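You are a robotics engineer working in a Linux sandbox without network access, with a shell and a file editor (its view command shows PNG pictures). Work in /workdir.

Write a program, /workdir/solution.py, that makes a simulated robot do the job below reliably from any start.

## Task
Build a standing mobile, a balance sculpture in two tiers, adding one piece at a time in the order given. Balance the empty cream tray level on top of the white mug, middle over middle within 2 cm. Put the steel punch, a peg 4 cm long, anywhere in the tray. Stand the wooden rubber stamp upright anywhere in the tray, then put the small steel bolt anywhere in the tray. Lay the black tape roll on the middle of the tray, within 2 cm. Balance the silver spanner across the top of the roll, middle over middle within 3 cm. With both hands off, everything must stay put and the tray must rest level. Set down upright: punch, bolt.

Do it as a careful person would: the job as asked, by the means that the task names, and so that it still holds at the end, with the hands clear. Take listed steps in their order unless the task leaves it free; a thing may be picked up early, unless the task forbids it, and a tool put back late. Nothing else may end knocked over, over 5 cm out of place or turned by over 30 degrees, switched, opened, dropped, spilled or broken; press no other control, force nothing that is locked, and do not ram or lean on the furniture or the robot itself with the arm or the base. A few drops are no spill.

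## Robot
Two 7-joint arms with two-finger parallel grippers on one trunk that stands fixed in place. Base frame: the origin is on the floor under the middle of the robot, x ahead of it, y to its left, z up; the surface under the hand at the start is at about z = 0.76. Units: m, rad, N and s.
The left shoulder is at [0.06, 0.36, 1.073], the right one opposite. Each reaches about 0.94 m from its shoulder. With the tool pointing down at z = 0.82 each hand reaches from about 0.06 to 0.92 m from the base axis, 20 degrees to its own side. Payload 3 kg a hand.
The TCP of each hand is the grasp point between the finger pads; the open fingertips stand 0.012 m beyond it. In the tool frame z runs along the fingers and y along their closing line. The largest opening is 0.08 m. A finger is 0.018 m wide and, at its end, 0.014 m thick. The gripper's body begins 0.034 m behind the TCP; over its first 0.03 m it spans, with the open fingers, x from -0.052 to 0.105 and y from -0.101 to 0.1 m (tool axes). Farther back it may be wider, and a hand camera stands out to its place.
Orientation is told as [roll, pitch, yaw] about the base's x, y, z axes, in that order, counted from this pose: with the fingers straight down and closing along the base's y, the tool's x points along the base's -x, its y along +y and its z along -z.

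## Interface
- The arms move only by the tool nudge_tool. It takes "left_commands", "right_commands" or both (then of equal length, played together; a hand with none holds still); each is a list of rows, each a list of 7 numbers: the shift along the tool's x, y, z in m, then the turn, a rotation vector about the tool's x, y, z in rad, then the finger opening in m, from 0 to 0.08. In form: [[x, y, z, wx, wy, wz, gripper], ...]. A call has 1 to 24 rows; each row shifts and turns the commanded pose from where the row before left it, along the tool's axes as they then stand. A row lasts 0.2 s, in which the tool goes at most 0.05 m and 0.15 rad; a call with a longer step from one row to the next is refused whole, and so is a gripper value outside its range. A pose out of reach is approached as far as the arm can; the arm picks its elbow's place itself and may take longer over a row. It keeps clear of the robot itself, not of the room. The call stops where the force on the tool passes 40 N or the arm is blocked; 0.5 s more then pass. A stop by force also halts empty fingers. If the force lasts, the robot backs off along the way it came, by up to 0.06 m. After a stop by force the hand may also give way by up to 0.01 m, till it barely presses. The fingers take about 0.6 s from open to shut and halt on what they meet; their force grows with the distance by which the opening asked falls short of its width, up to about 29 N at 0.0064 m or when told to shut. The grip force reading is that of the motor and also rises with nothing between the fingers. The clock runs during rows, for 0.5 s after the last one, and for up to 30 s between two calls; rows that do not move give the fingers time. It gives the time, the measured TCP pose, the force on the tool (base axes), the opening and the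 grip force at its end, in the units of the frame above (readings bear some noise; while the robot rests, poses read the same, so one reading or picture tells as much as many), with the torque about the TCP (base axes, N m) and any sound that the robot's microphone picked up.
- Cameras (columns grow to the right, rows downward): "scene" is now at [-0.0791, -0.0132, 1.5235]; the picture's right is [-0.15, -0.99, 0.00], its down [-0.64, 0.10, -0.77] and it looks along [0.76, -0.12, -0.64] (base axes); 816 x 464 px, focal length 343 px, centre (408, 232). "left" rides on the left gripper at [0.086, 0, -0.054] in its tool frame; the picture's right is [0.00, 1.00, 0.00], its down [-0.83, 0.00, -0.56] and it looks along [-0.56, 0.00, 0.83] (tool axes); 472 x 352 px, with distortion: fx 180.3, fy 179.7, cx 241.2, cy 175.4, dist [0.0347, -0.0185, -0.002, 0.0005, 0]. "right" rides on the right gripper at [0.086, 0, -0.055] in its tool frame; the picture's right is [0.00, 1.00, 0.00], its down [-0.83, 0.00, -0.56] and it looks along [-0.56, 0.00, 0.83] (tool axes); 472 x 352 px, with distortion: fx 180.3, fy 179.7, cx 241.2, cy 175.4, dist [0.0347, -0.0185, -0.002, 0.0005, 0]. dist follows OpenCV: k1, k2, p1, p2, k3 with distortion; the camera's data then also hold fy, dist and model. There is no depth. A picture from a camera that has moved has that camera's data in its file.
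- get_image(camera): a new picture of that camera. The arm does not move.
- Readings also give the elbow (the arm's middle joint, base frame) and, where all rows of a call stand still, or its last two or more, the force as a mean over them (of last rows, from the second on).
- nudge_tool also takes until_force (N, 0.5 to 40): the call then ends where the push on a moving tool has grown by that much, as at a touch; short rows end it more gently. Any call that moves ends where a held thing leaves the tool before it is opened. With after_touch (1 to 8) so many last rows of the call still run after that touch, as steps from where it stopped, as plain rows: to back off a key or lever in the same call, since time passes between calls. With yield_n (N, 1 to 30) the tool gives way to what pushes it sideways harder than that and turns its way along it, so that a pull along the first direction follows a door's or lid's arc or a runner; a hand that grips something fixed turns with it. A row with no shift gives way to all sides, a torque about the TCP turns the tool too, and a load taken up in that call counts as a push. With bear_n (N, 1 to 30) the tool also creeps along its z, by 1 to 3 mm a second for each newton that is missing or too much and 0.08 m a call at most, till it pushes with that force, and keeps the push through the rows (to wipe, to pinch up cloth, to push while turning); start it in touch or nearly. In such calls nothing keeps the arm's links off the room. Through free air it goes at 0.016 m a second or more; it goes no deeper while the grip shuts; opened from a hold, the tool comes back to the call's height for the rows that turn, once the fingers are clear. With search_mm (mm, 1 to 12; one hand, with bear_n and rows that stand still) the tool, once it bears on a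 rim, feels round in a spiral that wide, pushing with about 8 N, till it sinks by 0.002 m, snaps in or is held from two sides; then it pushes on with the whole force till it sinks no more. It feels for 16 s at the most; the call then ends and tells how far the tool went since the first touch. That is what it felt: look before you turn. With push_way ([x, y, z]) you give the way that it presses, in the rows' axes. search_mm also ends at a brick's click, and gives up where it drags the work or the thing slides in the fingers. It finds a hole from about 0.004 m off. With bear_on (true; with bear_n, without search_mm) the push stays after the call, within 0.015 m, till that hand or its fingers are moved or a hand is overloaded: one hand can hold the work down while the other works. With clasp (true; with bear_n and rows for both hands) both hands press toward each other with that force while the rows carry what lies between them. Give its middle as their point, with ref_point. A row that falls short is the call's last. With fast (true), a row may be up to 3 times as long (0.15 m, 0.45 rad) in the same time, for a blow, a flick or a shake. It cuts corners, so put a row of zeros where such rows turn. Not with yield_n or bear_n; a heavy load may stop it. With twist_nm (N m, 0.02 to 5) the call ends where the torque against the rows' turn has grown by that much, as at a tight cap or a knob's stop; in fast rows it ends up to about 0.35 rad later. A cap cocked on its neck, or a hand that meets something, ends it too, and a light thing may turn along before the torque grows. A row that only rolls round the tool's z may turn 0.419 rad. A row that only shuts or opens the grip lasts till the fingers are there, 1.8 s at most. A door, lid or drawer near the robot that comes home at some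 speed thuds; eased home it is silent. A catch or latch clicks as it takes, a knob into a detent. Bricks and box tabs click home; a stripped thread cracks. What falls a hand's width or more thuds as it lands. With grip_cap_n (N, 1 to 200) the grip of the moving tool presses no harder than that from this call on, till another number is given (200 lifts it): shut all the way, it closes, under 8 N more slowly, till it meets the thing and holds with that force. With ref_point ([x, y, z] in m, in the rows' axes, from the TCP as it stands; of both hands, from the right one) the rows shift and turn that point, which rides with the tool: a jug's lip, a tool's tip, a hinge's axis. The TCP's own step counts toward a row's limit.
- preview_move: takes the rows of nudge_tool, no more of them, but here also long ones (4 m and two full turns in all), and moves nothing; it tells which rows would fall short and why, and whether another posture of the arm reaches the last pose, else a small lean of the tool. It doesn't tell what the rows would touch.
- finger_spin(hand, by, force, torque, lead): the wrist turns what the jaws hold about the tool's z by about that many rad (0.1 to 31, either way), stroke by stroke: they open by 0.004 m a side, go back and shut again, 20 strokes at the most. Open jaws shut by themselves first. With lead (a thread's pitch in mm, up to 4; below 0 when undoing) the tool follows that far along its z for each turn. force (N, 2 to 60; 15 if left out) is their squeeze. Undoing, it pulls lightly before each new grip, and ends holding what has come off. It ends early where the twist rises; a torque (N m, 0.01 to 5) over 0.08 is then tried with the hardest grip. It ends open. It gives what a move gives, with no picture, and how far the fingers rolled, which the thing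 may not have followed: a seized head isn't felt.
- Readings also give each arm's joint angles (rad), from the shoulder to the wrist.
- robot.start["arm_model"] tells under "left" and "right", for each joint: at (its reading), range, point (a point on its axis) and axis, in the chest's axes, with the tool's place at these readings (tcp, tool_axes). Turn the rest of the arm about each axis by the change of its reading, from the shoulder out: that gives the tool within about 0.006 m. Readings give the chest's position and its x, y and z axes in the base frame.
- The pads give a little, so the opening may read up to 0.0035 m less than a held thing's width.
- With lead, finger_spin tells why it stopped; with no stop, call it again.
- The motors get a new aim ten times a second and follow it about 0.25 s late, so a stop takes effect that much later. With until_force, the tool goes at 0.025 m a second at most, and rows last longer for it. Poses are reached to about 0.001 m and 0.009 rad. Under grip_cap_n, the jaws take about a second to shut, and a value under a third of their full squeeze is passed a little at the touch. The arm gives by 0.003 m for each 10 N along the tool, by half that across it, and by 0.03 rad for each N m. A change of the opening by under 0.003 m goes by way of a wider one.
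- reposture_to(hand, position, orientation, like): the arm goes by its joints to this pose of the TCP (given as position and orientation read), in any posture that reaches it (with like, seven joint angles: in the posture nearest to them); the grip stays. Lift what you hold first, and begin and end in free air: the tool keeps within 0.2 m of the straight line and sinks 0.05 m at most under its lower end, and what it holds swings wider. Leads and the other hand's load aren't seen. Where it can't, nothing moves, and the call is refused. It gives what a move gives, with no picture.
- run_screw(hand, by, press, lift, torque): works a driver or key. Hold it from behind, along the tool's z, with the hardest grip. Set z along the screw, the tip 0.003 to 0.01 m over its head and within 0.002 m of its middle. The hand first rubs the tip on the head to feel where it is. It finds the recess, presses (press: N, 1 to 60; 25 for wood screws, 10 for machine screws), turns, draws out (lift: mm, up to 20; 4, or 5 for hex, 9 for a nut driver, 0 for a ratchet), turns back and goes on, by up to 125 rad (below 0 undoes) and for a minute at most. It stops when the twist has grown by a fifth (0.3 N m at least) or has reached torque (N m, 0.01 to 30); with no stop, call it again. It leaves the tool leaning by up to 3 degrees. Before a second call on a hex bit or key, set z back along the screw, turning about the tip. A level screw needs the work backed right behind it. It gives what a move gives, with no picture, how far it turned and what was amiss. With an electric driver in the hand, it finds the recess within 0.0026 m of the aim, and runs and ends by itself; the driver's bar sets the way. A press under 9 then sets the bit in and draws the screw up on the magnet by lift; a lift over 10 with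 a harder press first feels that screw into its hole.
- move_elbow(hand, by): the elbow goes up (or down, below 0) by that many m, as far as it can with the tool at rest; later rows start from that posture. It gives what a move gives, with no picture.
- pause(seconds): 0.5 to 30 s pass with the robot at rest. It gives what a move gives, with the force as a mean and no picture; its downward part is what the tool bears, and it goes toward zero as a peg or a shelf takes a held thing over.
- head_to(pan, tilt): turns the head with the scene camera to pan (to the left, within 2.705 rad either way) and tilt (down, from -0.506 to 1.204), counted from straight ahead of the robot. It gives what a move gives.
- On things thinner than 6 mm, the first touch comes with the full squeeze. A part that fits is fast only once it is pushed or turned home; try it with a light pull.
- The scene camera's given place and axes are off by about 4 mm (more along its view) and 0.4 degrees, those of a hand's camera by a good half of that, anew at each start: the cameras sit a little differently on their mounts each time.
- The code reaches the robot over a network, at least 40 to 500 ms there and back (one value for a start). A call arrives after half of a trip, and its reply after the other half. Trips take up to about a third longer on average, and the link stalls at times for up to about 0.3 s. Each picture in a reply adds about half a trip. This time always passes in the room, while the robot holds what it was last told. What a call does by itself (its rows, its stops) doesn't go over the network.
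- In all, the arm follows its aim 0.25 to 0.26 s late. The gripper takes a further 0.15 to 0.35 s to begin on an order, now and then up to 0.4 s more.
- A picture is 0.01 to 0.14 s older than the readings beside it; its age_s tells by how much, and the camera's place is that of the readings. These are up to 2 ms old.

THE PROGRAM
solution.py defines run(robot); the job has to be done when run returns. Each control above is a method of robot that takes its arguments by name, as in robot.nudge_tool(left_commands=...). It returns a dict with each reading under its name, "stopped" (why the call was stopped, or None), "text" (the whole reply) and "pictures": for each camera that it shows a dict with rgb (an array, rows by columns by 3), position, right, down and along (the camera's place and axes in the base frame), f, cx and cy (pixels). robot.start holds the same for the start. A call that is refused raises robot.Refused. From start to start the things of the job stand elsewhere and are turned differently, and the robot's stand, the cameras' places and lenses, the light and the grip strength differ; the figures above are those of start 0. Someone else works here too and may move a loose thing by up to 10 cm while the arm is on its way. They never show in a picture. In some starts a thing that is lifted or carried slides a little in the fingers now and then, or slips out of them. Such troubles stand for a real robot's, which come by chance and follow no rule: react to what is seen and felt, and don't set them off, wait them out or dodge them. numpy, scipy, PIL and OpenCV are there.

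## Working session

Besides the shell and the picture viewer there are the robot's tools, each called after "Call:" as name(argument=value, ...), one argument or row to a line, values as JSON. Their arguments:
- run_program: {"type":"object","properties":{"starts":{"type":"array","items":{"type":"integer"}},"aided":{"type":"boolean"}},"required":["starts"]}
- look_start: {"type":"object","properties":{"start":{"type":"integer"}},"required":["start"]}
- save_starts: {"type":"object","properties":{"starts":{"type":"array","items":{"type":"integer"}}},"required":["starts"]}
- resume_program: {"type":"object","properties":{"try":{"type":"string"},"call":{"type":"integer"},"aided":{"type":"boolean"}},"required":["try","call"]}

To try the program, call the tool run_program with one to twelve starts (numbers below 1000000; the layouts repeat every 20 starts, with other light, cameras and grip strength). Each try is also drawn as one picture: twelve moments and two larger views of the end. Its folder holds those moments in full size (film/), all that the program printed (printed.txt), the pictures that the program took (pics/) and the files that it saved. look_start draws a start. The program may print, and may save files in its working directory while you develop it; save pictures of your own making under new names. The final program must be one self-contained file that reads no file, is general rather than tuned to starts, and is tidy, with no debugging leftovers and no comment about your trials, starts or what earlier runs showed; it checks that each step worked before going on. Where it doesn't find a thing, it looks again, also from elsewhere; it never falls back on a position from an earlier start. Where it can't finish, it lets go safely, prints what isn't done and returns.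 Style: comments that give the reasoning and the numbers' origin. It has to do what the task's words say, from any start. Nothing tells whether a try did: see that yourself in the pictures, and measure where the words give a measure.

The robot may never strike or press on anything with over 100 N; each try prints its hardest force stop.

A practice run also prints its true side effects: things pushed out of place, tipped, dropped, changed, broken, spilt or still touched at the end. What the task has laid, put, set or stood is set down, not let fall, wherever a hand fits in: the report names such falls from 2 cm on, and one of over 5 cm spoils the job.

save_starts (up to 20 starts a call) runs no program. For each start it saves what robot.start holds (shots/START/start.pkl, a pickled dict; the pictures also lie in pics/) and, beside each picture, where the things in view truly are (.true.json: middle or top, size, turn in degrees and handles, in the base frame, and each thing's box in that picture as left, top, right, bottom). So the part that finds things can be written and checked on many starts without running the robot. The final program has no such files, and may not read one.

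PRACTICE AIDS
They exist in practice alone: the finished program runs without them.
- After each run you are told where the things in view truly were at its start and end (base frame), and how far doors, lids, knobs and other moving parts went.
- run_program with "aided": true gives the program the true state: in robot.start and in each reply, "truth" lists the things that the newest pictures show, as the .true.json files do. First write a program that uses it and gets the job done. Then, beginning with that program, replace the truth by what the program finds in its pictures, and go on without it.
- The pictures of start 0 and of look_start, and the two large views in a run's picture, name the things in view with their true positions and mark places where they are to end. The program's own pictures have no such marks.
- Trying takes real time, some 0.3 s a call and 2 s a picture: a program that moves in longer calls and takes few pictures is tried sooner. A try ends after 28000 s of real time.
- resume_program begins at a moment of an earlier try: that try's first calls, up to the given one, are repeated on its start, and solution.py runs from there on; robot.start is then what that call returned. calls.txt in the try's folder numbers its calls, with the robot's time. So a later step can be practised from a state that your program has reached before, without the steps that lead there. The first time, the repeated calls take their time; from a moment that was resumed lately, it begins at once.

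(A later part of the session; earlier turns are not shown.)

View /workdir/view/m.png

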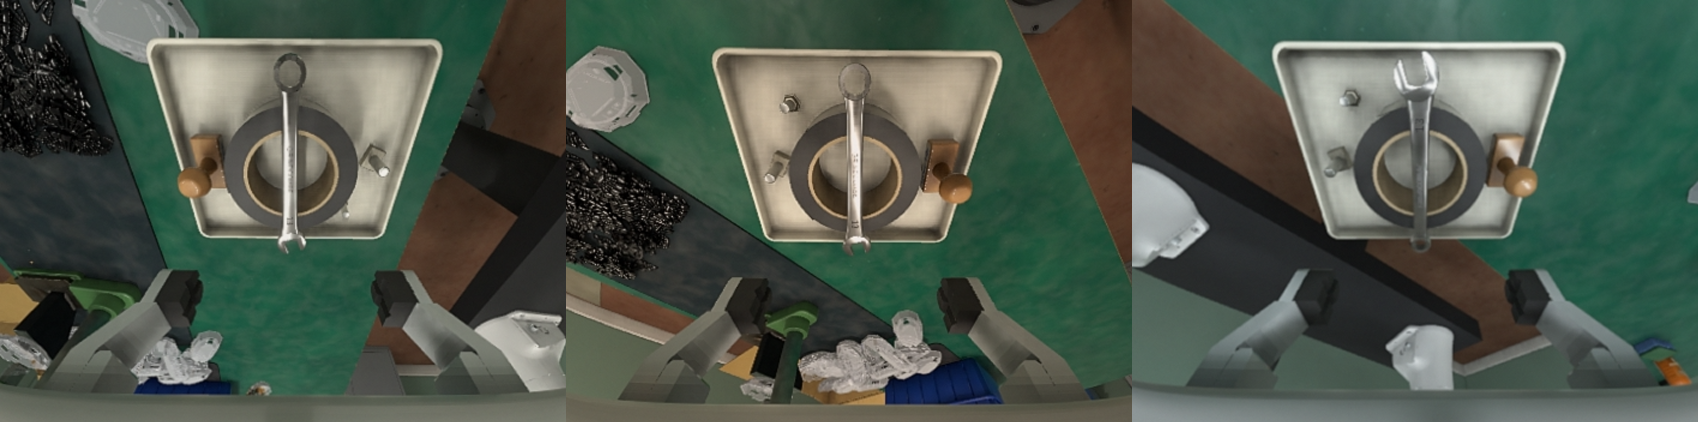

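```bash
cd /workdir; cat build.sh; cat src/a_geometry.py
```

```text
#!/bin/bash
# build.sh [extra parts...]: concatenates the sources into solution.py
cd /workdir; cat src/a_geometry.py src/d_view.py src/d2_find.py src/b_arm.py src/c_plan.py src/e_job.py "$@" > solution.py; python -m py_compile solution.py; python -m pyflakes solution.py 2>/dev/null | head
import contextlib
import itertools
from collections import namedtuple

import cv2
import numpy as np
from scipy import ndimage, optimize, spatial
from scipy.spatial.transform import Rotation

# --------------------------------------------------------------------------------------
# Frames. Every pose is a 4 x 4 matrix in the base frame; lengths in m, angles in rad.
# --------------------------------------------------------------------------------------

BENCH_Z = 0.76                               # height of the work surface, from the brief
UP = np.array([0.0, 0.0, 1.0])
FINGERS_DOWN = np.diag([-1.0, 1.0, -1.0, 1.0])   # the tool's axes at roll = pitch = yaw = 0
TURNS = np.arange(24) * np.pi / 12               # the directions that are tried


def frame(position=(0, 0, 0), yaw=0.0, pitch=0.0, roll=0.0):
    pose = np.eye(4)
    cy, sy, cp, sp = np.cos(yaw), np.sin(yaw), np.cos(pitch), np.sin(pitch)
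    cr, sr = np.cos(roll), np.sin(roll)
    pose[:3, :3] = [[cy * cp, cy * sp * sr - sy * cr, cy * sp * cr + sy * sr],
                    [sy * cp, sy * sp * sr + cy * cr, sy * sp * cr - cy * sr],
                    [-sp, cp * sr, cp * cr]]
    pose[:3, 3] = position
    return pose


def tool_frame(position, yaw, pitch=0.0):
    """A tool pose. A pitch above 0 lifts the camera's side of the hand."""
    return frame(position, yaw, pitch) @ FINGERS_DOWN


def inverse(pose):
    back = np.eye(4)
    back[:3, :3] = pose[:3, :3].T
    back[:3, 3] = -pose[:3, :3].T @ pose[:3, 3]
    return back


def transform(pose, points):
    return np.asarray(points, float) @ pose[:3, :3].T + pose[:3, 3]


def shifted(pose, by):
    moved = pose.copy()
    moved[:3, 3] += by
    return moved


def at_height(pose, z):
    return shifted(pose, (z - pose[2, 3]) * UP)


def yaw_of(pose):
    """Taken from the y axis, which stays level when a tool pitches or a peg lies down."""
    return np.arctan2(-pose[..., 0, 1], pose[..., 1, 1])


def pitch_of(tool):
    return np.arctan2(tool[2, 0], -tool[2, 2])


def tilt_of(pose):
    return np.arccos(np.clip(pose[2, 2], -1, 1))


def wrap(angle):
    return (angle + np.pi) % (2 * np.pi) - np.pi


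def unit(vectors):
    return vectors / np.maximum(np.linalg.norm(vectors, axis=-1, keepdims=True), 1e-9)


def heading(angle):
    return np.array([np.cos(angle), np.sin(angle), 0.0])


def apart(a, b):
    """Horizontal distance between two poses."""
    return np.linalg.norm(a[:2, 3] - b[:2, 3])


def turn_between(a, b):
    """Rotation vector from pose a to pose b, in a's axes."""
    return Rotation.from_matrix(a[:3, :3].T @ b[:3, :3]).as_rotvec()


def between(a, b, share):
    """The pose that share of the way from a to b."""
    pose = shifted(a, share * (b[:3, 3] - a[:3, 3]))
    pose[:3, :3] = a[:3, :3] @ Rotation.from_rotvec(share * turn_between(a, b)).as_matrix()
    return pose


def lattice(low, high, spacing):
    """Points that fill a box."""
    return np.array(list(itertools.product(*[np.linspace(a, b, int(np.ceil((b - a) / spacing)) + 1)
                                             for a, b in zip(low, high)])))


# --------------------------------------------------------------------------------------
# The things. Each has its origin in the middle of its underside and its x along its
# length. Overall sizes are the things' own; the others were measured in close-ups.
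# --------------------------------------------------------------------------------------

def polygon(corners, z):
    """A level loop through the corners, with points at most 5 mm apart."""
    corners = np.asarray(corners, float)
    sides = [np.linspace(a, b, int(np.ceil(np.linalg.norm(b - a) / 0.005)), endpoint=False)
             for a, b in zip(corners, np.roll(corners, -1, 0))]
    return np.pad(np.vstack(sides), ((0, 0), (0, 1)), constant_values=z)


def circle(radius, z, x=0.0, sides=None):
    sides = sides or max(16, int(radius / 0.0007))
    return polygon([radius * heading(2 * np.pi * k / sides)[:2] + (x, 0) for k in range(sides)], z)


def box(half_x, half_y, z, corner=0.0003, x=0.0):
    hubs = np.array([(1, 1), (-1, 1), (-1, -1), (1, -1)]) * (half_x - corner, half_y - corner) + (x, 0)
    arc = np.linspace(0, 1, 5 if corner > 0.003 else 2)
    return polygon([hub + corner * heading((k + s) * np.pi / 2)[:2] for k, hub in enumerate(hubs) for s in arc], z)


def plate(thickness, *corners):
    """A flat part of the spanner, given in mm; its middle plane is 4.2 mm up."""
    return [polygon(np.divide(corners, 1000), 0.0042 + side * thickness / 2000) for side in (-1, 1)]


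# parts: convex bodies, each spanned by some loops; marks: further edges, each a loop on
# the top of the part with that number.
Shape = namedtuple("Shape", "parts marks")
MUG_TOP, TRAY_FLOOR, TRAY_TOP, ROLL_TOP = 0.095, 0.004, 0.025, 0.048
SHAPES = {
    "mug": Shape([[circle(0.037, 0), circle(0.040, MUG_TOP)],
                  [box(0.012, 0.006, 0.023, x=0.05), box(0.019, 0.006, 0.041, x=0.058),     # handle
                   box(0.019, 0.006, 0.063, x=0.058), box(0.012, 0.006, 0.078, x=0.05)]],
                 [(0, circle(0.040, MUG_TOP)), (0, circle(0.0355, MUG_TOP))]),
    "tray": Shape([[box(0.108, 0.093, 0, 0.012), box(0.110, 0.095, TRAY_TOP, 0.012)]],
                  [(0, box(0.106, 0.091, TRAY_TOP, 0.008))]),
    "punch": Shape([[box(0.011, 0.008, 0), box(0.011, 0.008, 0.009)],                        # foot
                    [circle(0.0048, 0.009), circle(0.0048, 0.0395)]],                        # shank
                   [(0, box(0.011, 0.008, 0.009)), (1, circle(0.0048, 0.0395))]),
    "stamp": Shape([[box(0.026, 0.013, 0), box(0.026, 0.013, 0.018)],                        # block
                    [circle(0.007, 0.018), circle(0.007, 0.0415)],                           # neck
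                    [circle(0.007, 0.0415), circle(0.0132, 0.057), circle(0.0075, 0.070)]],  # knob
                   []),
    "bolt": Shape([[circle(0.0076, 0, sides=6), circle(0.0076, 0.0052, sides=6)],            # head
                   [circle(0.004, 0.0052), circle(0.004, 0.026)]],                           # shank
                  [(1, circle(0.004, 0.026))]),
    "roll": Shape([[circle(0.0575, 0), circle(0.0575, ROLL_TOP)]],
                  [(0, circle(radius, ROLL_TOP)) for radius in (0.0575, 0.0412, 0.038)]),    # with its core
    "spanner": Shape([[circle(0.0105, 0, -0.0765), circle(0.0105, 0.0084, -0.0765)],         # ring
                      plate(3, (-68, 6.5), (-68, -6.5), (41, -6.7), (41, 6.7)),              # shaft
                      plate(3, (39, 6.6), (39, -6.6), (64, -10), (68, -4), (66, 8.3)),       # its flare
                      plate(5, (59, 5.5), (82, 11), (78, 14.5), (72, 15.3), (64, 12.5)),     # jaws
                      plate(5, (60, -9), (70, -14), (78, -12.5), (83, -9), (86, -3.3))],
                     [(0, circle(0.007, 0.0084, -0.0765))]),
}
SHAFT_UNDER = 0.0027                                     # the spanner's shaft, over its ring's face
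PIECES = ("punch", "stamp", "bolt", "roll", "spanner")   # what goes on the tray, in order
STEPS = ("tray",) + PIECES
RIMS = {name: np.vstack(sum(shape.parts, []) + [loop for _, loop in shape.marks]) for name, shape in SHAPES.items()}


def resting(name, pitch=0.0, roll=0.0):
    """A thing tipped by these angles, with its middle over the origin and lying on z = 0."""
    pose = frame(pitch=pitch, roll=roll)
    points = transform(pose, RIMS[name])
    offset = -(points.min(0) + points.max(0)) / 2
    return shifted(pose, [offset[0], offset[1], -points[:, 2].min()])


# How a thing may rest: as it should, or as after a fall. A fallen peg lies on its foot's
# edge and its tip, or stands on its tip; the spanner may stand on edge or lie on its other face.
RESTS = {name: [np.eye(4)] for name in SHAPES}
RESTS["punch"] += [resting("punch", roll=1.675), resting("punch", pitch=1.771), resting("punch", roll=np.pi)]
RESTS["stamp"] += [resting("stamp", roll=np.pi / 2), resting("stamp", pitch=1.89)]
RESTS["bolt"] += [resting("bolt", roll=1.68), resting("bolt", roll=np.pi)]
RESTS["spanner"] += [resting("spanner", roll=roll) for roll in (np.pi, np.pi / 2, -np.pi / 2)]
PEGS = ("punch", "bolt")


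def rest_of(name, pose):
    return max(RESTS[name], key=lambda rest: rest[2, :3] @ pose[2, :3])


def stance(name, pose):
    """The frame of the surface that a thing rests on: level, unless it has lodged aslant."""
    return pose @ inverse(rest_of(name, pose))


def fallen(pose):
    """Whether a thing lies on its side, or leans."""
    return abs(pose[2, 2]) < 0.94


def on_edge(name, pose):
    return name == "spanner" and abs(pose[2, 1]) > 0.7


def face_down(name, pose):
    return name == "spanner" and pose[2, 2] < -0.9


def upright(name, pose):
    """The spanner can be handled and balanced on either face."""
    return not fallen(pose) and (pose[2, 2] > 0 or name == "spanner")


def extent(name, pose):
    """The heights of a thing's lowest and highest points."""
    heights = transform(pose, RIMS[name])[:, 2]
    return heights.min(), heights.max()


def middle(name, pose):
    """The point under a thing's middle, on what carries it."""
    place = transform(pose, RIMS[name][:, 2].max() / 2 * UP)
    return np.array([place[0], place[1], extent(name, pose)[0]])


def gap_between(things, one, other):
    """How far two things are apart, seen from above."""
    a, b = (transform(things[name], RIMS[name])[:, :2] for name in (one, other))
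    return spatial.distance.cdist(a, b).min()


def raised(name, pose):
    """Whether a thing is up on the mug or on what that carries."""
    return extent(name, pose)[0] > BENCH_Z + MUG_TOP / 2


def propped(name, pose):
    """Whether it is the spanner, with one end on the bench and the other against the tray."""
    return name == "spanner" and abs(pose[2, 0]) > 0.5 and not raised(name, pose)


def tray_is_up(things):
    return "tray" in things and raised("tray", things["tray"]) and not fallen(things["tray"])


def without(things, *names):
    return {name: pose for name, pose in things.items() if name not in names}


def level_under(name, place, things):
    """The height at which a thing comes to rest that is let go over this place."""
    def over(other, radius):
        return other in things and np.linalg.norm(place[:2] - things[other][:2, 3]) < radius
    if name == "tray":
        return BENCH_Z + MUG_TOP * over("mug", 0.13)
    if name == "spanner" and over("roll", 0.055):
        return things["roll"][2, 3] + ROLL_TOP - SHAFT_UNDER
    if name != "mug" and "tray" in things and in_tray(things["tray"], place + UP):
        return things["tray"][2, 3] + TRAY_FLOOR
    return BENCH_Z


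def in_tray(tray, points):
    """Which points are inside the tray's walls, or above there."""
    local = transform(inverse(tray), points)
    return (np.abs(local[..., 0]) < 0.106) & (np.abs(local[..., 1]) < 0.091) & (local[..., 2] > 0.001)


def over_or_under(tray, points, margin):
    """Which points are within the tray's outline, widened by the margin."""
    return np.all(np.abs(transform(inverse(tray), points)[..., :2]) < np.add((0.110, 0.095), margin), -1)


def shaft_supports(points, things):
    """The heights at which the sculpture would carry the spanner's shaft over these points."""
    tray = things["tray"]
    heights = np.select([in_tray(tray, points + UP), over_or_under(tray, points, 0.001)],
                        [tray[2, 3] + TRAY_FLOOR + SHAFT_UNDER, tray[2, 3] + TRAY_TOP], 0.0)
    if "roll" in things:
        radii = np.linalg.norm(points[..., :2] - things["roll"][:2, 3], axis=-1)
        heights[(radii > 0.038) & (radii < 0.0575)] = things["roll"][2, 3] + ROLL_TOP
    return heights


def spanner_on_roll(things):
    """Whether the spanner lies level on top of the roll."""
    if not {"spanner", "roll"} <= set(things):
        return False
    spanner, roll = things["spanner"], things["roll"]
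    return (apart(spanner, roll) < 0.06 and tilt_of(stance("spanner", spanner)) < 0.1
            and abs(spanner[2, 3] - roll[2, 3] - ROLL_TOP) < 0.015)


def neighbours(things, *taken):
    """The things that a hand keeps clear of in taking others. To a spanner that lies on it, the
    roll is no obstacle but the ground."""
    ground = ["roll"] if "spanner" in taken and spanner_on_roll(things) else []
    return without(things, *taken, *ground)


def obstacle_points(things):
    """The things' edges, each continued down to the bench: a hand comes from above, so
    it can't use the space under an overhang."""
    points = np.vstack([transform(pose, RIMS[name]) for name, pose in things.items()]
                       + [np.zeros((0, 3))])
    cells, index = np.unique(np.round(points[:, :2] / 0.003), axis=0, return_inverse=True)
    tops = np.zeros(len(cells))
    np.maximum.at(tops, index.ravel(), points[:, 2])
    columns = np.c_[cells * 0.003, tops]
    layers = np.vstack([columns - drop * UP for drop in np.arange(0, 0.18, 0.025)])
    return layers[layers[:, 2] > BENCH_Z]
```

```bash
cd /workdir; cat src/d_view.py
```

```text
# --------------------------------------------------------------------------------------
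# Pictures, and fitting the things' shapes to the edges in them.
# --------------------------------------------------------------------------------------

# A finger as the hand camera sees it, in mm: across the finger, out from the pad's face,
# along the tool. First as three convex pieces, each between two sections (half width,
# inner face, outer face, place); then as the straight edges that always stand out.
FINGER_PIECES = [((9.5, 0.3, 14.7, 10), (9.5, 0.3, 14.7, -7)), ((9.5, 7, 16, -6), (10.5, 17, 27, -22)),
                 ((10.5, 11, 27, -22), (10.5, 11, 27, -36))]
FINGER_LINES = [((9, 0, 9.2), (9, 14, 9.2)), ((9, 14, 9.2), (9, 14, -6)), ((9, 9, 9.2), (9, 9, -6)),
                ((9, 15.3, -6.2), (9, 26.2, -22)), ((9, 8, -6), (-9, 8, -6)), ((-9, 8, -6), (-9, 0, -6))]

Fit = namedtuple("Fit", "score seen pose")


def camera_pose(picture):
    pose = frame(picture["position"])
    pose[:3, :3] = np.transpose([picture[key] for key in ("right", "down", "along")])
    return pose


class View:
    """One picture with its camera's pose; arm is the arm that carries the camera, if any."""

    def __init__(self, picture, camera, arm=None):
        self.rgb = np.asarray(picture["rgb"], np.float32)
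        self.eye, self.axes = camera[:3, 3], camera[:3, :3].T
        self.focal = np.array([picture["f"], picture.get("fy", picture["f"])])
        self.centre = np.array([picture["cx"], picture["cy"]]) - 0.5    # counted to a pixel's middle
        self.lens = np.array(picture.get("dist", np.zeros(5)), float)
        self.size = np.array(self.rgb.shape[1::-1])
        self.open = np.pad(np.ones(self.size[::-1] - 6, np.float32), 3)   # 1 where it shows the room
        self.on_hand = arm is not None
        if arm:
            self.blank_hand(arm)
        self.fields = {0: self.edge_field()}
        self.colours = colours(self)

    def blank_hand(self, arm):
        body = self.project(transform(arm.tool, [(0.009, 0.06, -0.032)]))
        self.open[int(body[0, 1]):] = 0
        for side, piece in itertools.product((-1, 1), FINGER_PIECES):
            corners = [(x * half, side * (500 * arm.gap + y), z)
                       for half, inner, outer, z in piece for x in (-1, 1) for y in (inner, outer)]
            pixels = self.project(transform(arm.tool, np.divide(corners, 1000)))
            cv2.fillConvexPoly(self.open, cv2.convexHull(pixels.round().astype(np.int32)), 0)

    def project(self, points):
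        """Pixels of points; those behind the camera or far out of view come out as -1000."""
        local = (points - self.eye) @ self.axes.T
        depth = np.maximum(local[..., 2], 1e-3)
        x, y = local[..., 0] / depth, local[..., 1] / depth
        k1, k2, p1, p2, k3 = self.lens
        r2 = np.minimum(x * x + y * y, 4.0)
        radial = 1 + r2 * (k1 + r2 * (k2 + r2 * k3))
        pixels = np.stack([x * radial + 2 * p1 * x * y + p2 * (r2 + 2 * x * x),
                           y * radial + p1 * (r2 + 2 * y * y) + 2 * p2 * x * y], -1) * self.focal + self.centre
        pixels[r2 >= 3.6] = -1000
        return pixels

    @staticmethod
    def sample(image, pixels):
        flat = np.asarray(pixels, np.float32).reshape(-1, 2)
        padded = np.pad(flat, ((0, 1024 - len(flat) % 1024), (0, 0))).reshape(-1, 1024, 2)
        values = cv2.remap(image, padded, None, cv2.INTER_LINEAR)
        return values.reshape(-1, *image.shape[2:])[:len(flat)].reshape(pixels.shape[:-1] + image.shape[2:])

    def edge_field(self):
        """The direction of each edge as a vector of twice its angle, so that it doesn't matter
        which side is lighter. Its length is about 1 on any clear edge, whatever its contrast."""
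        levels = cv2.GaussianBlur(np.log(self.rgb + 25), (0, 0), 0.6)
        gx, gy = (cv2.Sobel(levels, cv2.CV_32F, *order) / 8 for order in ((1, 0), (0, 1)))
        xx, xy, yy = (gx * gx).sum(2), (gx * gy).sum(2), (gy * gy).sum(2)
        strength = np.sqrt(xx + yy) + 1e-6
        peak = cv2.dilate(strength, np.ones((3, 3)))
        floor = max(0.03, 3 * np.median(strength))      # what grain alone gives
        scale = self.open / strength / np.hypot(peak, floor)
        return np.dstack([(xx - yy) * scale, 2 * xy * scale]).astype(np.float32)

    def crossings(self, points, directions):
        """What the edge field holds on edges that run through the points in these directions."""
        dx, dy = np.moveaxis(unit(self.project(points + 0.001 * directions) - self.project(points)), -1, 0)
        return np.stack([dy * dy - dx * dx, -2 * dx * dy], -1).astype(np.float32)

    def field(self, level):
        """The edges, spread over about 2 ** level / 2 pixels."""
        if level not in self.fields:
            self.fields[level] = cv2.GaussianBlur(self.fields[0], (0, 0), 2 ** level / 2)
        return self.fields[level]


def shadow(eye, points):
    """Where points appear on a level plane 1 m under an eye: a picture without lens or
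    border, for telling what hides what."""
    return (points[:, :2] - eye[:2]) / np.maximum(eye[2] - points[:, 2:], 0.003)


def contour(eye, part, pose):
    """The loop round a convex part as the eye sees it."""
    points = transform(pose, np.vstack(part))
    return points[cv2.convexHull(shadow(eye, points).astype(np.float32), returnPoints=False)[:, 0]]


def covers(eye, loop, points, margin):
    """Which points appear inside a convex loop, by more than margin (m)."""
    corners, spots = shadow(eye, loop), shadow(eye, points)
    inward = unit(np.roll(corners, -1, 0) - corners) @ np.array([[0, 1], [-1, 0]])
    depth = (spots @ inward.T - np.sum(corners * inward, 1)).min(1)
    return depth * (eye[2] - points[:, 2]) > margin


def along(loop, spacing):
    """Evenly spaced points on a loop, and its direction at each."""
    sides = np.roll(loop, -1, 0) - loop
    ends = np.cumsum(np.linalg.norm(sides, axis=1))
    count = max(14, int(ends[-1] / spacing))
    marks = (np.arange(count) + 0.5) * ends[-1] / count
    k = np.searchsorted(ends, marks)
    directions = unit(sides[k])
    return loop[k] + sides[k] - directions * (ends[k] - marks)[:, None], directions


def along_walls(eye, tray, points):
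    """Which points appear on the tray's walls, whose straight edges would pass for the spanner's."""
    outside = contour(eye, SHAPES["tray"].parts[0], tray)
    floor, rim = (contour(eye, [box(0.105, 0.090, z, 0.008)], tray) for z in (TRAY_FLOOR, TRAY_TOP))
    return covers(eye, outside, points, -0.003) & ~(covers(eye, floor, points, 0.002) & covers(eye, rim, points, 0.002))


def screen(eye, name, pose, things):
    """A test for which points of a thing are hidden: those that appear within another thing and
    are under it or behind it, and those behind the walls of the tray that the thing is in."""
    others = [(other, other_pose, [contour(eye, part, other_pose) for part in SHAPES[other].parts])
              for other, other_pose in without(things, name).items()]
    window = None
    if name != "tray" and "tray" in things and in_tray(things["tray"], middle(name, pose)):
        window = contour(eye, [SHAPES["tray"].marks[0][1]], things["tray"])

    def hidden(points):
        result, distances = np.zeros(len(points), bool), np.linalg.norm((points - eye)[:, :2], axis=1)
        for other, other_pose, loops in others:
            low, high = extent(other, other_pose)
            behind = distances > np.linalg.norm((other_pose[:3, 3] - eye)[:2])
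            beyond = points[:, 2] < (low + 0.002 if other == "tray" else np.where(behind, high, low) - 0.002)
            for loop in loops if beyond.any() else ():
                result |= beyond & covers(eye, loop, points, -0.002)
        if window is not None:
            result |= (points[:, 2] < window[0, 2]) & ~covers(eye, window, points, -0.003)
        if name == "spanner" and "tray" in things:
            result |= along_walls(eye, things["tray"], points) & (np.abs(transform(inverse(pose), points)[:, 0]) < 0.06)
        return result
    return hidden


def edges(view, name, pose, hidden=None):
    """The edges that a thing shows to the camera: points, directions, and whether each is in sight."""
    shape = SHAPES[name]
    loops = [contour(view.eye, part, pose) for part in shape.parts]
    distances = np.array([np.linalg.norm(loop.mean(0) - view.eye) for loop in loops])
    marks = [(k, transform(pose, loop)) for k, loop in shape.marks]
    marks = [(k, loop) for k, loop in marks if (view.eye - loop[0]) @ pose[:3, 2] > 0]
    spacing = np.ptp(RIMS[name], axis=0).max() / 28
    samples = [along(loop, spacing) for loop in loops + [loop for _, loop in marks]]
    owner = np.repeat(list(range(len(loops))) + [k for k, _ in marks], [len(points) for points, _ in samples])
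    points, directions = (np.vstack(column) for column in zip(*samples))
    shown = np.ones(len(points), bool)
    for k, loop in enumerate(loops):
        # The mug's and the spanner's parts run into each other with no edge between them.
        behind = owner != k if name == "spanner" else owner > k if name == "mug" else distances[owner] > distances[k]
        if behind.any():
            shown &= ~(behind & covers(view.eye, loop, points, 0.0003))
    points, directions = points[shown], directions[shown]
    in_sight = view.sample(view.open, view.project(points)) > 0.99
    return points, directions, in_sight & ~hidden(points) if hidden else in_sight


def moved(pose, motion, hub):
    """A pose after a motion: a shift and a rotation vector about the hub."""
    change = frame(hub + motion[:3])
    change[:3, :3] = Rotation.from_rotvec(motion[3:]).as_matrix()
    return change @ frame(-hub) @ pose


def fit_edges(view, edges_at, pose, freedoms, hub=None, rounds=6):
    """The pose within the freedoms (rows of greatest motions about the hub) whose edges best
    match the picture. Each round tries a grid of motions on edges blurred to suit the grid,
    and leaves the next round a little more than one grid step to search."""
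    freedoms = np.array(freedoms, float)
    used, left = np.zeros(len(freedoms)), np.ones(len(freedoms))
    steps = 5 if len(freedoms) < 4 else 3
    for _ in range(rounds):
        points, directions, in_sight = edges_at(pose)
        if in_sight.sum() < 10:
            return Fit(0.0, 0.0, pose)
        points, directions, pivot = points[in_sight], directions[in_sight], pose[:3, 3] if hub is None else hub
        pixels = view.project(points)
        normals = view.crossings(points, directions)
        speeds = freedoms[:, None, :3] + np.cross(freedoms[:, None, 3:], points - pivot)
        slopes = 100 * (view.project(points + 0.01 * speeds) - pixels)
        spans = left * np.percentile(np.linalg.norm(slopes, axis=2), 75, axis=1)
        # A blur of more than a fourteenth of its size would wipe a small thing out.
        steps = int(np.clip(14 * spans.max() / np.ptp(pixels, axis=0).max(), steps, 3 * steps))
        mesh = max(spans.max() / steps, 0.25)      # of the grid, in pixels
        counts = np.ceil(spans / mesh - 1e-6).clip(1, steps).astype(int)
        grid = left * np.array(list(itertools.product(*[np.linspace(-1, 1, 2 * n + 1) for n in counts])))
        grid = grid[np.abs(used + grid).max(1) < 1.4]
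        field = view.field(int(np.clip(np.log2(mesh) + 0.8, 0, 5)))
        values = view.sample(field, pixels + np.tensordot(grid, slopes, 1))
        scores = values.reshape(len(grid), -1) @ normals.ravel() / len(points)
        # The second term keeps a thing where it was along a freedom that the picture doesn't tell.
        best = np.argmax(scores - 0.003 * np.sum((used + grid) ** 2, 1))
        pose, used = moved(pose, grid[best] @ freedoms, pivot), used + grid[best]
        if mesh == 0.25:
            break
        left, steps = left * np.minimum(1.3 / counts, 1), 3
    return Fit(scores[best], in_sight.mean(), pose)


def sliding(surface, length, width, turn):
    """The freedoms of a thing that slides along the x and y of a surface, and turns on it."""
    x, y, z = surface[:3, :3].T
    return [(*length * x, 0, 0, 0), (*width * y, 0, 0, 0)] + [(0, 0, 0, *turn * z)] * (turn > 0)


def camera_on_hand(picture, arm):
    """A hand camera's pose in the tool frame. Its given place is off by up to 6 mm, so it is
    measured against the fingers in the picture."""
    lines = np.array([[(x, side * (500 * arm.gap + y), z) for x, y, z in line]
                      for side in (-1, 1) for line in FINGER_LINES]) / 1000
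    points = np.linspace(lines[:, 0], lines[:, 1], 12)[1:-1]
    directions = np.broadcast_to(unit(lines[:, 1] - lines[:, 0]), points.shape).reshape(-1, 3)
    view = View(picture, camera_pose(picture))
    fit = fit_edges(view, lambda pose: (transform(pose, points.reshape(-1, 3)), directions @ pose[:3, :3].T,
                                        np.ones(len(directions), bool)),
                    arm.tool, np.c_[view.axes * [[0.006], [0.006], [0.012]], np.zeros((3, 3))])
    return inverse(fit.pose if fit.score > 0.4 else arm.tool) @ camera_pose(picture)


class Bench:
    """What is known of the bench top, on a 5 mm grid."""

    CELL, CORNER, SHAPE = 0.005, np.array([-0.3, -1.3]), (280, 520)
    GRID = np.dstack([np.indices(SHAPE).transpose(1, 2, 0) * CELL + CORNER, np.full(SHAPE, BENCH_Z)])

    def __init__(self):
        self.bare = np.zeros(self.SHAPE, bool)      # seen green, or covered by a thing of the job
        self.top = np.zeros(self.SHAPE, bool)       # within the bench's edges

    def add(self, view):
        red, green, blue = cv2.GaussianBlur(view.rgb, (0, 0), 1.0).transpose(2, 0, 1)
        is_green = ((green > 1.25 * red + 4) & (green > blue)).astype(np.float32)
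        self.bare |= view.sample(is_green * view.open, view.project(self.GRID)) > 0.9
        patches, count = ndimage.label(self.bare)
        if count:       # an arm may cut the bench in two in a picture; small patches are something else
            areas = np.bincount(patches[self.bare])
            self.top = self.outline(self.GRID[areas[patches] > 0.2 * areas.max()])

    def outline(self, points, margin=0.0):
        """The cells within the convex hull of the points, widened by the margin."""
        corners = cv2.convexHull(np.round((points[:, 1::-1] - self.CORNER[::-1]) / self.CELL * 8).astype(np.int32))
        mask = cv2.fillConvexPoly(np.zeros(self.SHAPE, np.uint8), corners, 1, shift=3)
        return cv2.polylines(mask, [corners], True, 1, max(round(2 * margin / self.CELL), 1), shift=3) > 0

    def at(self, values, points):
        """The values of a map under the points."""
        cells = np.round((np.asarray(points)[..., :2] - self.CORNER) / self.CELL).astype(int)
        cells = np.clip(cells, 0, np.array(self.SHAPE) - 1)
        return values[cells[..., 0], cells[..., 1]]

    def clutter(self):
        """Where something else stands on the bench; specks of glare are left out."""
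        return ndimage.binary_opening(self.top & ~self.bare, np.ones((3, 3)))

    def covered_by(self, things):
        cells = np.zeros(self.SHAPE, bool)
        for name, pose in things.items():
            cells |= self.outline(transform(pose, RIMS[name]))
        return cells

    def room(self, blocked):
        """A map of the distance to the nearest blocked cell."""
        return cv2.distanceTransform((~blocked).astype(np.uint8), cv2.DIST_L2, 5) * self.CELL

    def relief(self, things, margin):
        """A map of the heights to be cleared, each widened by the margin. The clutter within
        reach is up to 45 mm high. The raised tray gets a wider berth: what slips out of
        a hand climbing beside it should land where a hand fits in."""
        heights = np.where(self.room(self.clutter()) < 0.01, 0.045, 0.0)
        for name, pose in things.items():
            for part in SHAPES[name].parts:
                points = transform(pose, np.vstack(part))
                cells = self.outline(points, margin * (2.5 if name == "tray" and raised(name, pose) else 1))
                heights[cells] = np.maximum(heights[cells], points[:, 2].max() - BENCH_Z)
        return heights
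```

```bash
cd /workdir; cat src/d2_find.py; sed -n 262,282p src/e_job.py
```

```text
# --------------------------------------------------------------------------------------
# Finding a thing: its colour gives places to try, its edges decide.
# --------------------------------------------------------------------------------------

# colour: the map in which it makes a blob; size: that blob's radius; period: the turn after
# which it looks the same (0 if round); least: the edge score from which a fit counts, set
# between what the thing itself and what other things score; share: the least part of its
# outline that has its colour (polished steel mirrors the bench, the roll is mostly black).
Look = namedtuple("Look", "colour size period least share")
LOOKS = {"tray": Look("pale", 0.070, np.pi, 0.55, 0.75), "mug": Look("pale", 0.035, 2 * np.pi, 0.50, 0.7),
         "roll": Look("wood", 0.035, 0, 0.45, 0.0), "stamp": Look("wood", 0.018, np.pi, 0.40, 0.4),
         "spanner": Look("pale", 0.040, 2 * np.pi, 0.38, 0.3), "punch": Look("pale", 0.010, np.pi, 0.40, 0.05),
         "bolt": Look("pale", 0.007, np.pi / 3, 0.27, 0.05)}
STEEL = ("spanner", "punch", "bolt")


def ramp(values, low, high):
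    return np.clip((values - low) / (high - low), 0, 1)


def colours(view):
    """How much each pixel looks like the green bench, like wood or card, or pale. Ratios
    make this independent of the light."""
    red, green, blue = cv2.GaussianBlur(view.rgb, (0, 0), 0.7).transpose(2, 0, 1)
    bench = ramp((green - red) / (green + red + 20), 0.06, 0.14) * ramp(green / (blue + 1), 0.85, 1.0)
    warmth = (red - blue) / (red + blue + 20)       # white is within 0.1 of 0 in any light
    wood = ramp(warmth, 0.10, 0.18) * (red > green)
    level = np.median(green[bench > 0.9]) if np.any(bench > 0.9) else 100
    pale = (1 - bench) * (1 - wood) * ramp(warmth, -0.20, -0.14) * ramp(green / level, 0.4, 0.8)
    return {name: (values * view.open).astype(np.float32) for name, values in dict(bench=bench, wood=wood, pale=pale).items()}


def silhouette(view, things, grow=0):
    """1 where the things appear, widened by so many pixels."""
    mask = np.zeros(view.open.shape, np.uint8)
    for name, pose in things.items():
        for part in SHAPES[name].parts:
            pixels = view.project(along(contour(view.eye, part, pose), 0.002)[0])
            pixels = pixels[pixels[:, 0] > -1000]
            if len(pixels) > 2:
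                cv2.fillConvexPoly(mask, cv2.convexHull((4 * pixels).round().astype(np.int32)), 1, shift=2)
    return cv2.dilate(mask, cv2.getStructuringElement(cv2.MORPH_ELLIPSE, (2 * grow + 1,) * 2))


def colouring(view, name, pose, things):
    """The share of each colour inside a thing's outline, and of bench in a band round it."""
    per_mm = 0.001 * view.focal[0] / max((pose[:3, 3] - view.eye) @ view.axes[2], 0.02)
    body = silhouette(view, {name: pose})
    distance = cv2.distanceTransform(1 - body, cv2.DIST_L2, 3)
    free = (view.open > 0) & (silhouette(view, without(things, name), 2) == 0)
    inside, band = free & (body > 0), free & (distance > 1.2 + per_mm) & (distance < 2.5 + 8 * per_mm)
    shares = {colour: values[inside].sum() / max(inside.sum(), 1) for colour, values in view.colours.items()}
    return shares, view.colours["bench"][band].sum() / max(band.sum(), 1)


def fit_thing(view, name, pose, things, shift, turn=0.12, rounds=6):
    """The best fit of a thing that may have slid and turned so far on what it rests on."""
    hidden = screen(view.eye, name, pose, things)
    freedoms = sliding(stance(name, pose), shift, shift, turn if LOOKS[name].period else 0)
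    return fit_edges(view, lambda pose: edges(view, name, pose, hidden), pose, freedoms, middle(name, pose), rounds)


def merit(fit):
    """A fit's score, less where little of the thing is in sight: few edges fit anywhere."""
    return fit.score * min(fit.seen / 0.6, 1)


def poses_near(view, name, spot, things, shift, rests):
    """The best fitting poses of a thing near a spot, however it is turned: one in each posture."""
    for rest in rests:
        period = 2 * np.pi if fallen(rest) else LOOKS[name].period
        count = max(int(np.ceil(period / 0.45)), 1)
        rough = [fit_thing(view, name, frame(spot, yaw) @ rest, things, shift, period / count / 2, 2)
                 for yaw in np.linspace(0, period, count, endpoint=False)]
        fine = [fit_thing(view, name, fit.pose, things, shift / 4) for fit in sorted(rough, key=merit)[-3:]]
        yield max(fine, key=merit).pose


def with_handle(view, mug, things):
    """The mug, turned so that it covers most of what is pale. Its edges alone would rather have the
    handle out of sight, where it can't misfit."""
    gain = (view.colours["pale"] - 0.5 * view.open) * (1 - silhouette(view, without(things, "mug"), 2))
    return max((mug @ frame(yaw=yaw) for yaw in np.arange(48) * np.pi / 24),
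               key=lambda pose: np.sum(gain * silhouette(view, {"mug": pose})))


def lying_lines(things):
    """The poses in which the spanner can lie across the sculpture. It rests on the highest chord
    between two supports, one on each side of its middle, if that is not too steep to hold it."""
    spots = transform(at_height(things["tray"], 0), lattice((-0.1, -0.085, 0), (0.1, 0.085, 0), 0.005))
    arms = np.arange(0.002, 0.085, 0.004)
    for yaw in TURNS / 2:
        ahead, behind = (shaft_supports(spots[:, None] + way * arms[:, None] * heading(yaw), things) for way in (1, -1))
        slopes = ((ahead[:, :, None] - behind[:, None]) / (arms[:, None] + arms)).reshape(len(spots), -1)
        levels = np.tile(behind, len(arms)) + slopes * np.tile(arms, len(arms))
        for spot, level, slope in zip(spots, levels.max(1), slopes[np.arange(len(spots)), levels.argmax(1)]):
            if abs(slope) < 1.1:
                yield frame(spot + (level - SHAFT_UNDER) * UP, yaw, -np.arctan(slope))


def standing_line(touch, outward, offset):
    """The spanner with one end on the bench, leaning on this point of the tray's wall. offset:
    of that end from under the point, outward and along the wall."""
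    across = np.cross(UP, outward)
    foot = touch * [1, 1, 0] + offset[0] * outward + offset[1] * across + (BENCH_Z + 0.002) * UP
    x = unit(touch - foot)
    y = unit(across - x * (across @ x))
    pose = frame(foot + 0.085 * x)
    pose[:3, :3] = np.transpose([x, y, np.cross(x, y)])
    return pose @ frame(-0.0042 * UP)


def wall_points(tray):
    """Points just outside the tray's rim, each with the way outward."""
    points, directions = along(transform(tray, box(0.114, 0.099, TRAY_TOP, 0.016)), 0.007)
    return list(zip(points, np.cross(directions, UP)))


def standing_lines(tray, near):
    """The poses in which a spanner that fell off the sculpture near some place can stand on the
    bench: it is longer than the tray is high."""
    for touch, outward in wall_points(tray):
        if np.linalg.norm((touch - near)[:2]) < 0.14:
            yield from (standing_line(touch, outward, offset) for offset in lattice((-0.03, -0.05), (0.12, 0.05), 0.008))


def likeliest_lines(views, lines, things, count):
    """Some distinct ones of the spanner's poses that have edges along the two sides of its shaft."""
    lines, sides = np.array(list(lines)).reshape(-1, 4, 4), lattice((-0.08, -0.0065, 0.005), (0.08, 0.0065, 0.005), 0.016)
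    scores = np.zeros(len(lines))
    for view, first in itertools.product(views, range(0, len(lines), 2000)):
        poses = lines[first:first + 2000]
        points = sides @ poses[:, :3, :3].transpose(0, 2, 1) + poses[:, None, :3, 3]
        matches = np.sum(view.sample(view.field(3), view.project(points)) * view.crossings(points, poses[:, None, :3, 0]), -1)
        points = points.reshape(-1, 3)
        unseen = along_walls(view.eye, things["tray"], points)
        for name, ceiling in (("tray", 0.0), ("roll", ROLL_TOP - 0.01)):
            if name in things:
                loop = contour(view.eye, SHAPES[name].parts[0], things[name])
                unseen |= covers(view.eye, loop, points, 0) & (points[:, 2] < things[name][2, 3] + ceiling)
        scores[first:first + 2000] += np.where(unseen.reshape(matches.shape), 0, matches).mean(1)
    chosen = []
    for line in lines[np.argsort(-scores)[:400]]:
        if all(np.abs(transform(line, sides) - transform(other, sides)).max() > 0.015 for other in chosen):
            chosen.append(line)
    return chosen[:count]


def lodged_poses(views, things, near):
    """The best fitting poses of a spanner that has fallen on the sculpture or against it."""
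    options = [(line, roll) for line in likeliest_lines(views, lying_lines(things), things, 8) for roll in (0, np.pi)]
    options += [(line, roll) for line in likeliest_lines(views, standing_lines(things["tray"], near), things, 5)
                for roll in TURNS[::3]]
    fits = []
    for (line, roll), end in itertools.product(options, (0, np.pi)):
        pose = line @ frame(0.0042 * UP, end, roll=roll) @ frame(-0.0042 * UP)
        freedoms = sliding(line, 0.02 if tilt_of(line) < 0.8 else 0.004, 0.006, 0.08) + [(0, 0, 0, *0.12 * line[:3, 1])]
        for view in views:
            hidden = screen(view.eye, "spanner", pose, things)
            fit = fit_edges(view, lambda pose: edges(view, "spanner", pose, hidden), pose, freedoms)
            pose, freedoms = fit.pose, 0.5 * np.array(freedoms)
        fits.append(fit)
    return [fit.pose for fit in sorted(fits, key=merit)[-8:]]


def best_fit(views, name, poses, things):
    """The pose that the views agree on best. A mishap has to show clearly; most of all a spanner
    on edge, whose outline is little more than a line and fits along any straight edge."""
    def agreed(pose):
        fits = [fit_thing(view, name, pose, things, 0.002) for view in views]
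        doubt = 0.12 if on_edge(name, pose) else 0.03 if tilt_of(stance(name, pose)) > 1e-3 else 0.02 * (not upright(name, pose))
        if name == "spanner" and "tray" in things and extent(name, pose)[0] > BENCH_Z + 0.002:
            shaft = transform(pose, lattice((-0.08, 0, 0.004), (0.08, 0, 0.004), 0.004))
            doubt += np.any(shaft[:, 2] < shaft_supports(shaft, things) - 0.008)    # it can't pass through things
        return fits[-1]._replace(score=np.mean([fit.score for fit in fits]) - doubt)
    return max(map(agreed, poses), key=merit)


def fit_leaning(view, poses):
    """The best fit of a tray that leans on the mug, from the likeliest of these poses. Free to
    tilt, its edges would fit the shadows inside it as well, so only its pale outline is used."""
    patches, _ = ndimage.label(ndimage.binary_opening(view.colours["pale"] > 0.5, np.ones((5, 5))))
    middles = view.project(np.array([pose[:3, 3] for pose in poses]))
    votes = np.bincount(ndimage.map_coordinates(patches, middles.T[::-1], order=0), minlength=2)
    pale = ndimage.binary_fill_holes(patches == 1 + np.argmax(votes[1:]))
    depth = ndimage.distance_transform_edt(pale) - ndimage.distance_transform_edt(~pale)

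    def overlap(pose):
        body = silhouette(view, {"tray": pose}) * view.open > 0
        return np.sum(body & pale) / max(np.sum(body | pale), 1)

    def refined(pose):
        for scale in (10, 3, 1):        # pixels of misfit from which a point counts less
            points = along(contour(view.eye, SHAPES["tray"].parts[0], pose), 0.008)[0]
            points = points[view.sample(view.open, view.project(points)) > 0.99]
            if len(points) < 30:
                return Fit(0.0, 0.0, pose)

            def misfit(motion):
                pixels = view.project(transform(moved(np.eye(4), motion, pose[:3, 3]), points))
                return ndimage.map_coordinates(depth, pixels.T[::-1], order=1, mode="nearest")
            most = np.repeat([0.03, 0.3], 3)
            best = optimize.least_squares(misfit, np.zeros(6), bounds=(-most, most), x_scale=most,
                                          loss="cauchy", f_scale=scale, max_nfev=20)
            pose = moved(pose, best.x, pose[:3, 3])
        return fit_thing(view, "tray", pose, {}, 0.001, 0.005)
    return max(map(refined, sorted(poses, key=overlap)[-10:]), key=lambda fit: overlap(fit.pose))


def leaning_poses(mug):
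    """Poses of a tray that has tipped over the mug's rim, and slid down to the bench or been
    caught by the handle."""
    poses = [frame(mug[:3, 3] + 0.04 * heading(yaw) + MUG_TOP * UP, yaw, tilt) @ frame((slid, 0, 0), turn)
             for yaw in TURNS for tilt in (0.5, 0.7, 0.9, 1.1) for slid in (0.0, 0.04, 0.08) for turn in TURNS[:12:3]]
    return [pose for pose in poses if extent("tray", pose)[0] > BENCH_Z - 0.015]


def seeds(view, name, things, region, count=5):
    """Places on the bench at which the picture has a blob of the thing's colour and size."""
    look, unknown = LOOKS[name], 1 - silhouette(view, without(things, name), 2)
    pixels = view.project(Bench.GRID + RIMS[name][:, 2].max() / 2 * UP)
    plan = view.sample(view.colours[look.colour] * unknown, pixels)
    if name in STEEL:       # small and slim: where the bench is mostly covered, it is something else
        clutter = view.sample((view.open - view.colours["bench"] - view.colours["wood"]) * unknown, pixels)
        plan *= ramp(cv2.GaussianBlur(clutter, (0, 0), 0.02 / Bench.CELL), 0.55, 0.3)
    sigma = 0.7 * look.size / Bench.CELL
    blob = cv2.GaussianBlur(plan, (0, 0), sigma) - cv2.GaussianBlur(plan, (0, 0), 2.5 * sigma)
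    peaks = (blob == ndimage.maximum_filter(blob, 2 * int(sigma) + 3)) & region & (blob > 0.01)
    return list(Bench.GRID[peaks][np.argsort(-blob[peaks])[:count]])


def seeds_in_tray(view, name, things, count=3):
    """Places on the tray's floor at which the picture has something darker than the floor."""
    tray = things["tray"]
    cells = np.dstack([*np.meshgrid(np.linspace(-0.1, 0.1, 101), np.linspace(-0.085, 0.085, 86)), np.full((86, 101), TRAY_FLOOR)])
    floor = transform(tray, cells)
    pixels = view.project(floor + 0.004 * UP)
    pieces = {other: things[other] for other in PIECES if other in things and other != name}
    free = view.sample(view.open * (1 - silhouette(view, pieces, 2)), pixels) > 0.9
    if not free.any():
        return []
    blue = view.sample(view.rgb, pixels)[..., 2]
    dark = free * ramp(blue / np.median(blue[free]), 0.8, 0.5)
    blob = cv2.GaussianBlur(dark, (0, 0), 350 * LOOKS[name].size)
    peaks = (blob == ndimage.maximum_filter(blob, 11)) & (blob > 0.02)
    return list(floor[peaks][np.argsort(-blob[peaks])[:count]])


def plausible(view, name, fit, things):
    """Whether a fit is good enough, and has the right colours, to be the thing."""
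    look = LOOKS[name]
    if merit(fit) < look.least * (1 if view.on_hand else 0.8):      # the head's picture is coarser
        return False
    for other, pose in without(things, name, "tray", "roll").items() if name not in ("tray", "roll") else ():
        if np.linalg.norm(middle(name, fit.pose) - middle(other, pose)) < (0.009 if "spanner" in (name, other) else 0.015):
            return False        # that is the other thing
    if name == "tray" and view.on_hand and raised(name, fit.pose) and not fallen(fit.pose):
        return fit.score > 0.65         # a level tray fits to 0.73 or more, a tipped one to 0.57 at most
    if name in PEGS and extent(name, fit.pose)[0] > BENCH_Z + 0.002:    # the tray's own edges fit a peg astride its wall
        return in_tray(things["tray"], transform(fit.pose, RIMS[name]) + UP).mean() > 0.75
    if extent(name, fit.pose)[0] > BENCH_Z + 0.002 or propped(name, fit.pose):
        return True         # the colours are for things that have the bench behind them
    inside, bench_around = colouring(view, name, fit.pose, things)
    # Steel has bench all round it, unless it is at the bench's edge; it then has to fit a third better.
    alone = bench_around > (0.35 if fit.score > 1.35 * look.least else 0.6)
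    return inside[look.colour] >= look.share and (alone or name not in STEEL)


def search(view, name, things, region, rests):
    """The plausible fits of a thing in a picture."""
    spots = seeds(view, name, things, region)
    if name in PIECES and "tray" in things and not fallen(things["tray"]):
        spots += seeds_in_tray(view, name, things)
    base = {"tray": "mug", "spanner": "roll"}.get(name)
    if base in things:
        spots.append(at_height(things[base], level_under(name, things[base][:3, 3], things))[:3, 3])
    shift = {"tray": 0.04, "roll": 0.055}.get(name, max(LOOKS[name].size, 0.014))   # how far off a seed may be
    fits = [best_fit([view], name, poses_near(view, name, spot, things, shift, rests), things) for spot in spots]
    if not any(plausible(view, name, fit, things) for fit in fits):
        if name == "tray" and "mug" in things:
            fits = [fit_leaning(view, leaning_poses(things["mug"]))]
        elif name == "spanner" and tray_is_up(things):
            fits = [best_fit([view], name, lodged_poses([view], things, view.eye), things)]
    return [fit for fit in fits if plausible(view, name, fit, things)]


def fit_held(view, name, pose, tool):
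    """Where a thing hangs in the fingers, given where it should. It may have slid down or
    swung; that is believed only if it fits clearly better, as the hand shades the thing."""
    across = tool[:3, 1]

    def fit(sunk, sink, swing):
        freedoms = [(0, 0, sink, 0, 0, 0), (0, 0, 0, *swing * across), (0, 0, 0, *0.6 * swing * np.cross(across, UP)),
                    (0, 0, 0, 0, 0, 0.1)]
        return fit_edges(view, lambda pose: edges(view, name, pose), shifted(pose, -sunk * UP), freedoms, tool[:3, 3])
    slid = max((fit(sunk, 0.005, 0.15) for sunk in (0.004, 0.013, 0.022)), key=lambda fit: fit.score)
    return slid.pose if slid.score > fit(0, 0.002, 0.04).score + 0.14 else pose


        return arm

    def draw_out(self, arm):
        """A load that reaches under the tray's edge is moved out from there before it goes up."""
        tray = self.things["tray"]
        way, points = unit((arm.tool - tray)[:3, 3] * [1, 1, 0]), transform(arm.tool @ arm.held, RIMS[arm.load])
        length = next(length for length in np.arange(0, 1, 0.01) if not over_or_under(tray, points + length * way, 0.015).any())
        if length:
            arm.go(shifted(arm.tool, length * way), 0.01, until_force=5.0)

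    def check_hold(self, arm, regrip):
        """Looks how the load hangs. With regrip, a hold that has lost much is given up. Of
        the tray the camera sees only the wall in the fingers, which tells nothing."""
        name, view = arm.load, self.look(arm.hand)
        expected = arm.tool @ arm.held
        pose = self.things[name] = expected if name == "tray" else fit_held(view, name, expected, arm.tool)
        arm.held = inverse(arm.tool) @ pose
        if regrip and (expected[2, 3] - pose[2, 3] > 0.006 or pose[:3, 2] @ expected[:3, 2] < np.cos(0.12)):
            raise Trouble(f"the {name} has slid in the fingers")
        return view
```

```bash
cd /workdir; cat dev/ed.py; for f in src/a_geometry.py src/d_view.py src/d2_find.py src/b_arm.py src/c_plan.py src/e_job.py; do awk -v f=$f 'length>120{print f":"NR": "length}' $f; done | wc -l; cat src/a_geometry.py src/d_view.py src/d2_find.py src/b_arm.py src/c_plan.py src/e_job.py | awk '{l=length; if(l>120)a++; if(l>125)b++; if(l>130)c++} END{print a,b,c}'; grep FAIL /tmp/s_drop.txt; wc -l /tmp/s_drop.txt; python -c "import black" ; python -c "import pycodestyle"
```

```text
def sub(path,a,b,n=1):
    s=open('/workdir/src/'+path+'.py').read();assert s.count(a)>=1,(path,a);assert n==0 or s.count(a)==n,(path,a,s.count(a));open('/workdir/src/'+path+'.py','w').write(s.replace(a,b))
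def span(path,a,b,new):
    """replaces from a up to (not including) b"""
    s=open('/workdir/src/'+path+'.py').read();assert s.count(a)==1,(path,a,s.count(a));i=s.index(a);j=s.index(b,i+1);open('/workdir/src/'+path+'.py','w').write(s[:i]+new+s[j:])
G,V,F,A,P,J='a_geometry','d_view','d2_find','b_arm','c_plan','e_job'
22
22 11 2
FAIL drop 280 moves 10 14s DROPPED stamp [0.768 0.088 0.79 ] tilt 108 from 0.138 gap 0.021 | Stuck: the stamp can't be moved from where it is. | Stuck: the stamp can't be moved from where it is.
201 /tmp/s_drop.txtTraceback (most recent call last):
  File "<string>", line 1, in <module>
    import black
ModuleNotFoundError: No module named 'black'
Traceback (most recent call last):
  File "<string>", line 1, in <module>
    import pycodestyle
ModuleNotFoundError: No module named 'pycodestyle'
```

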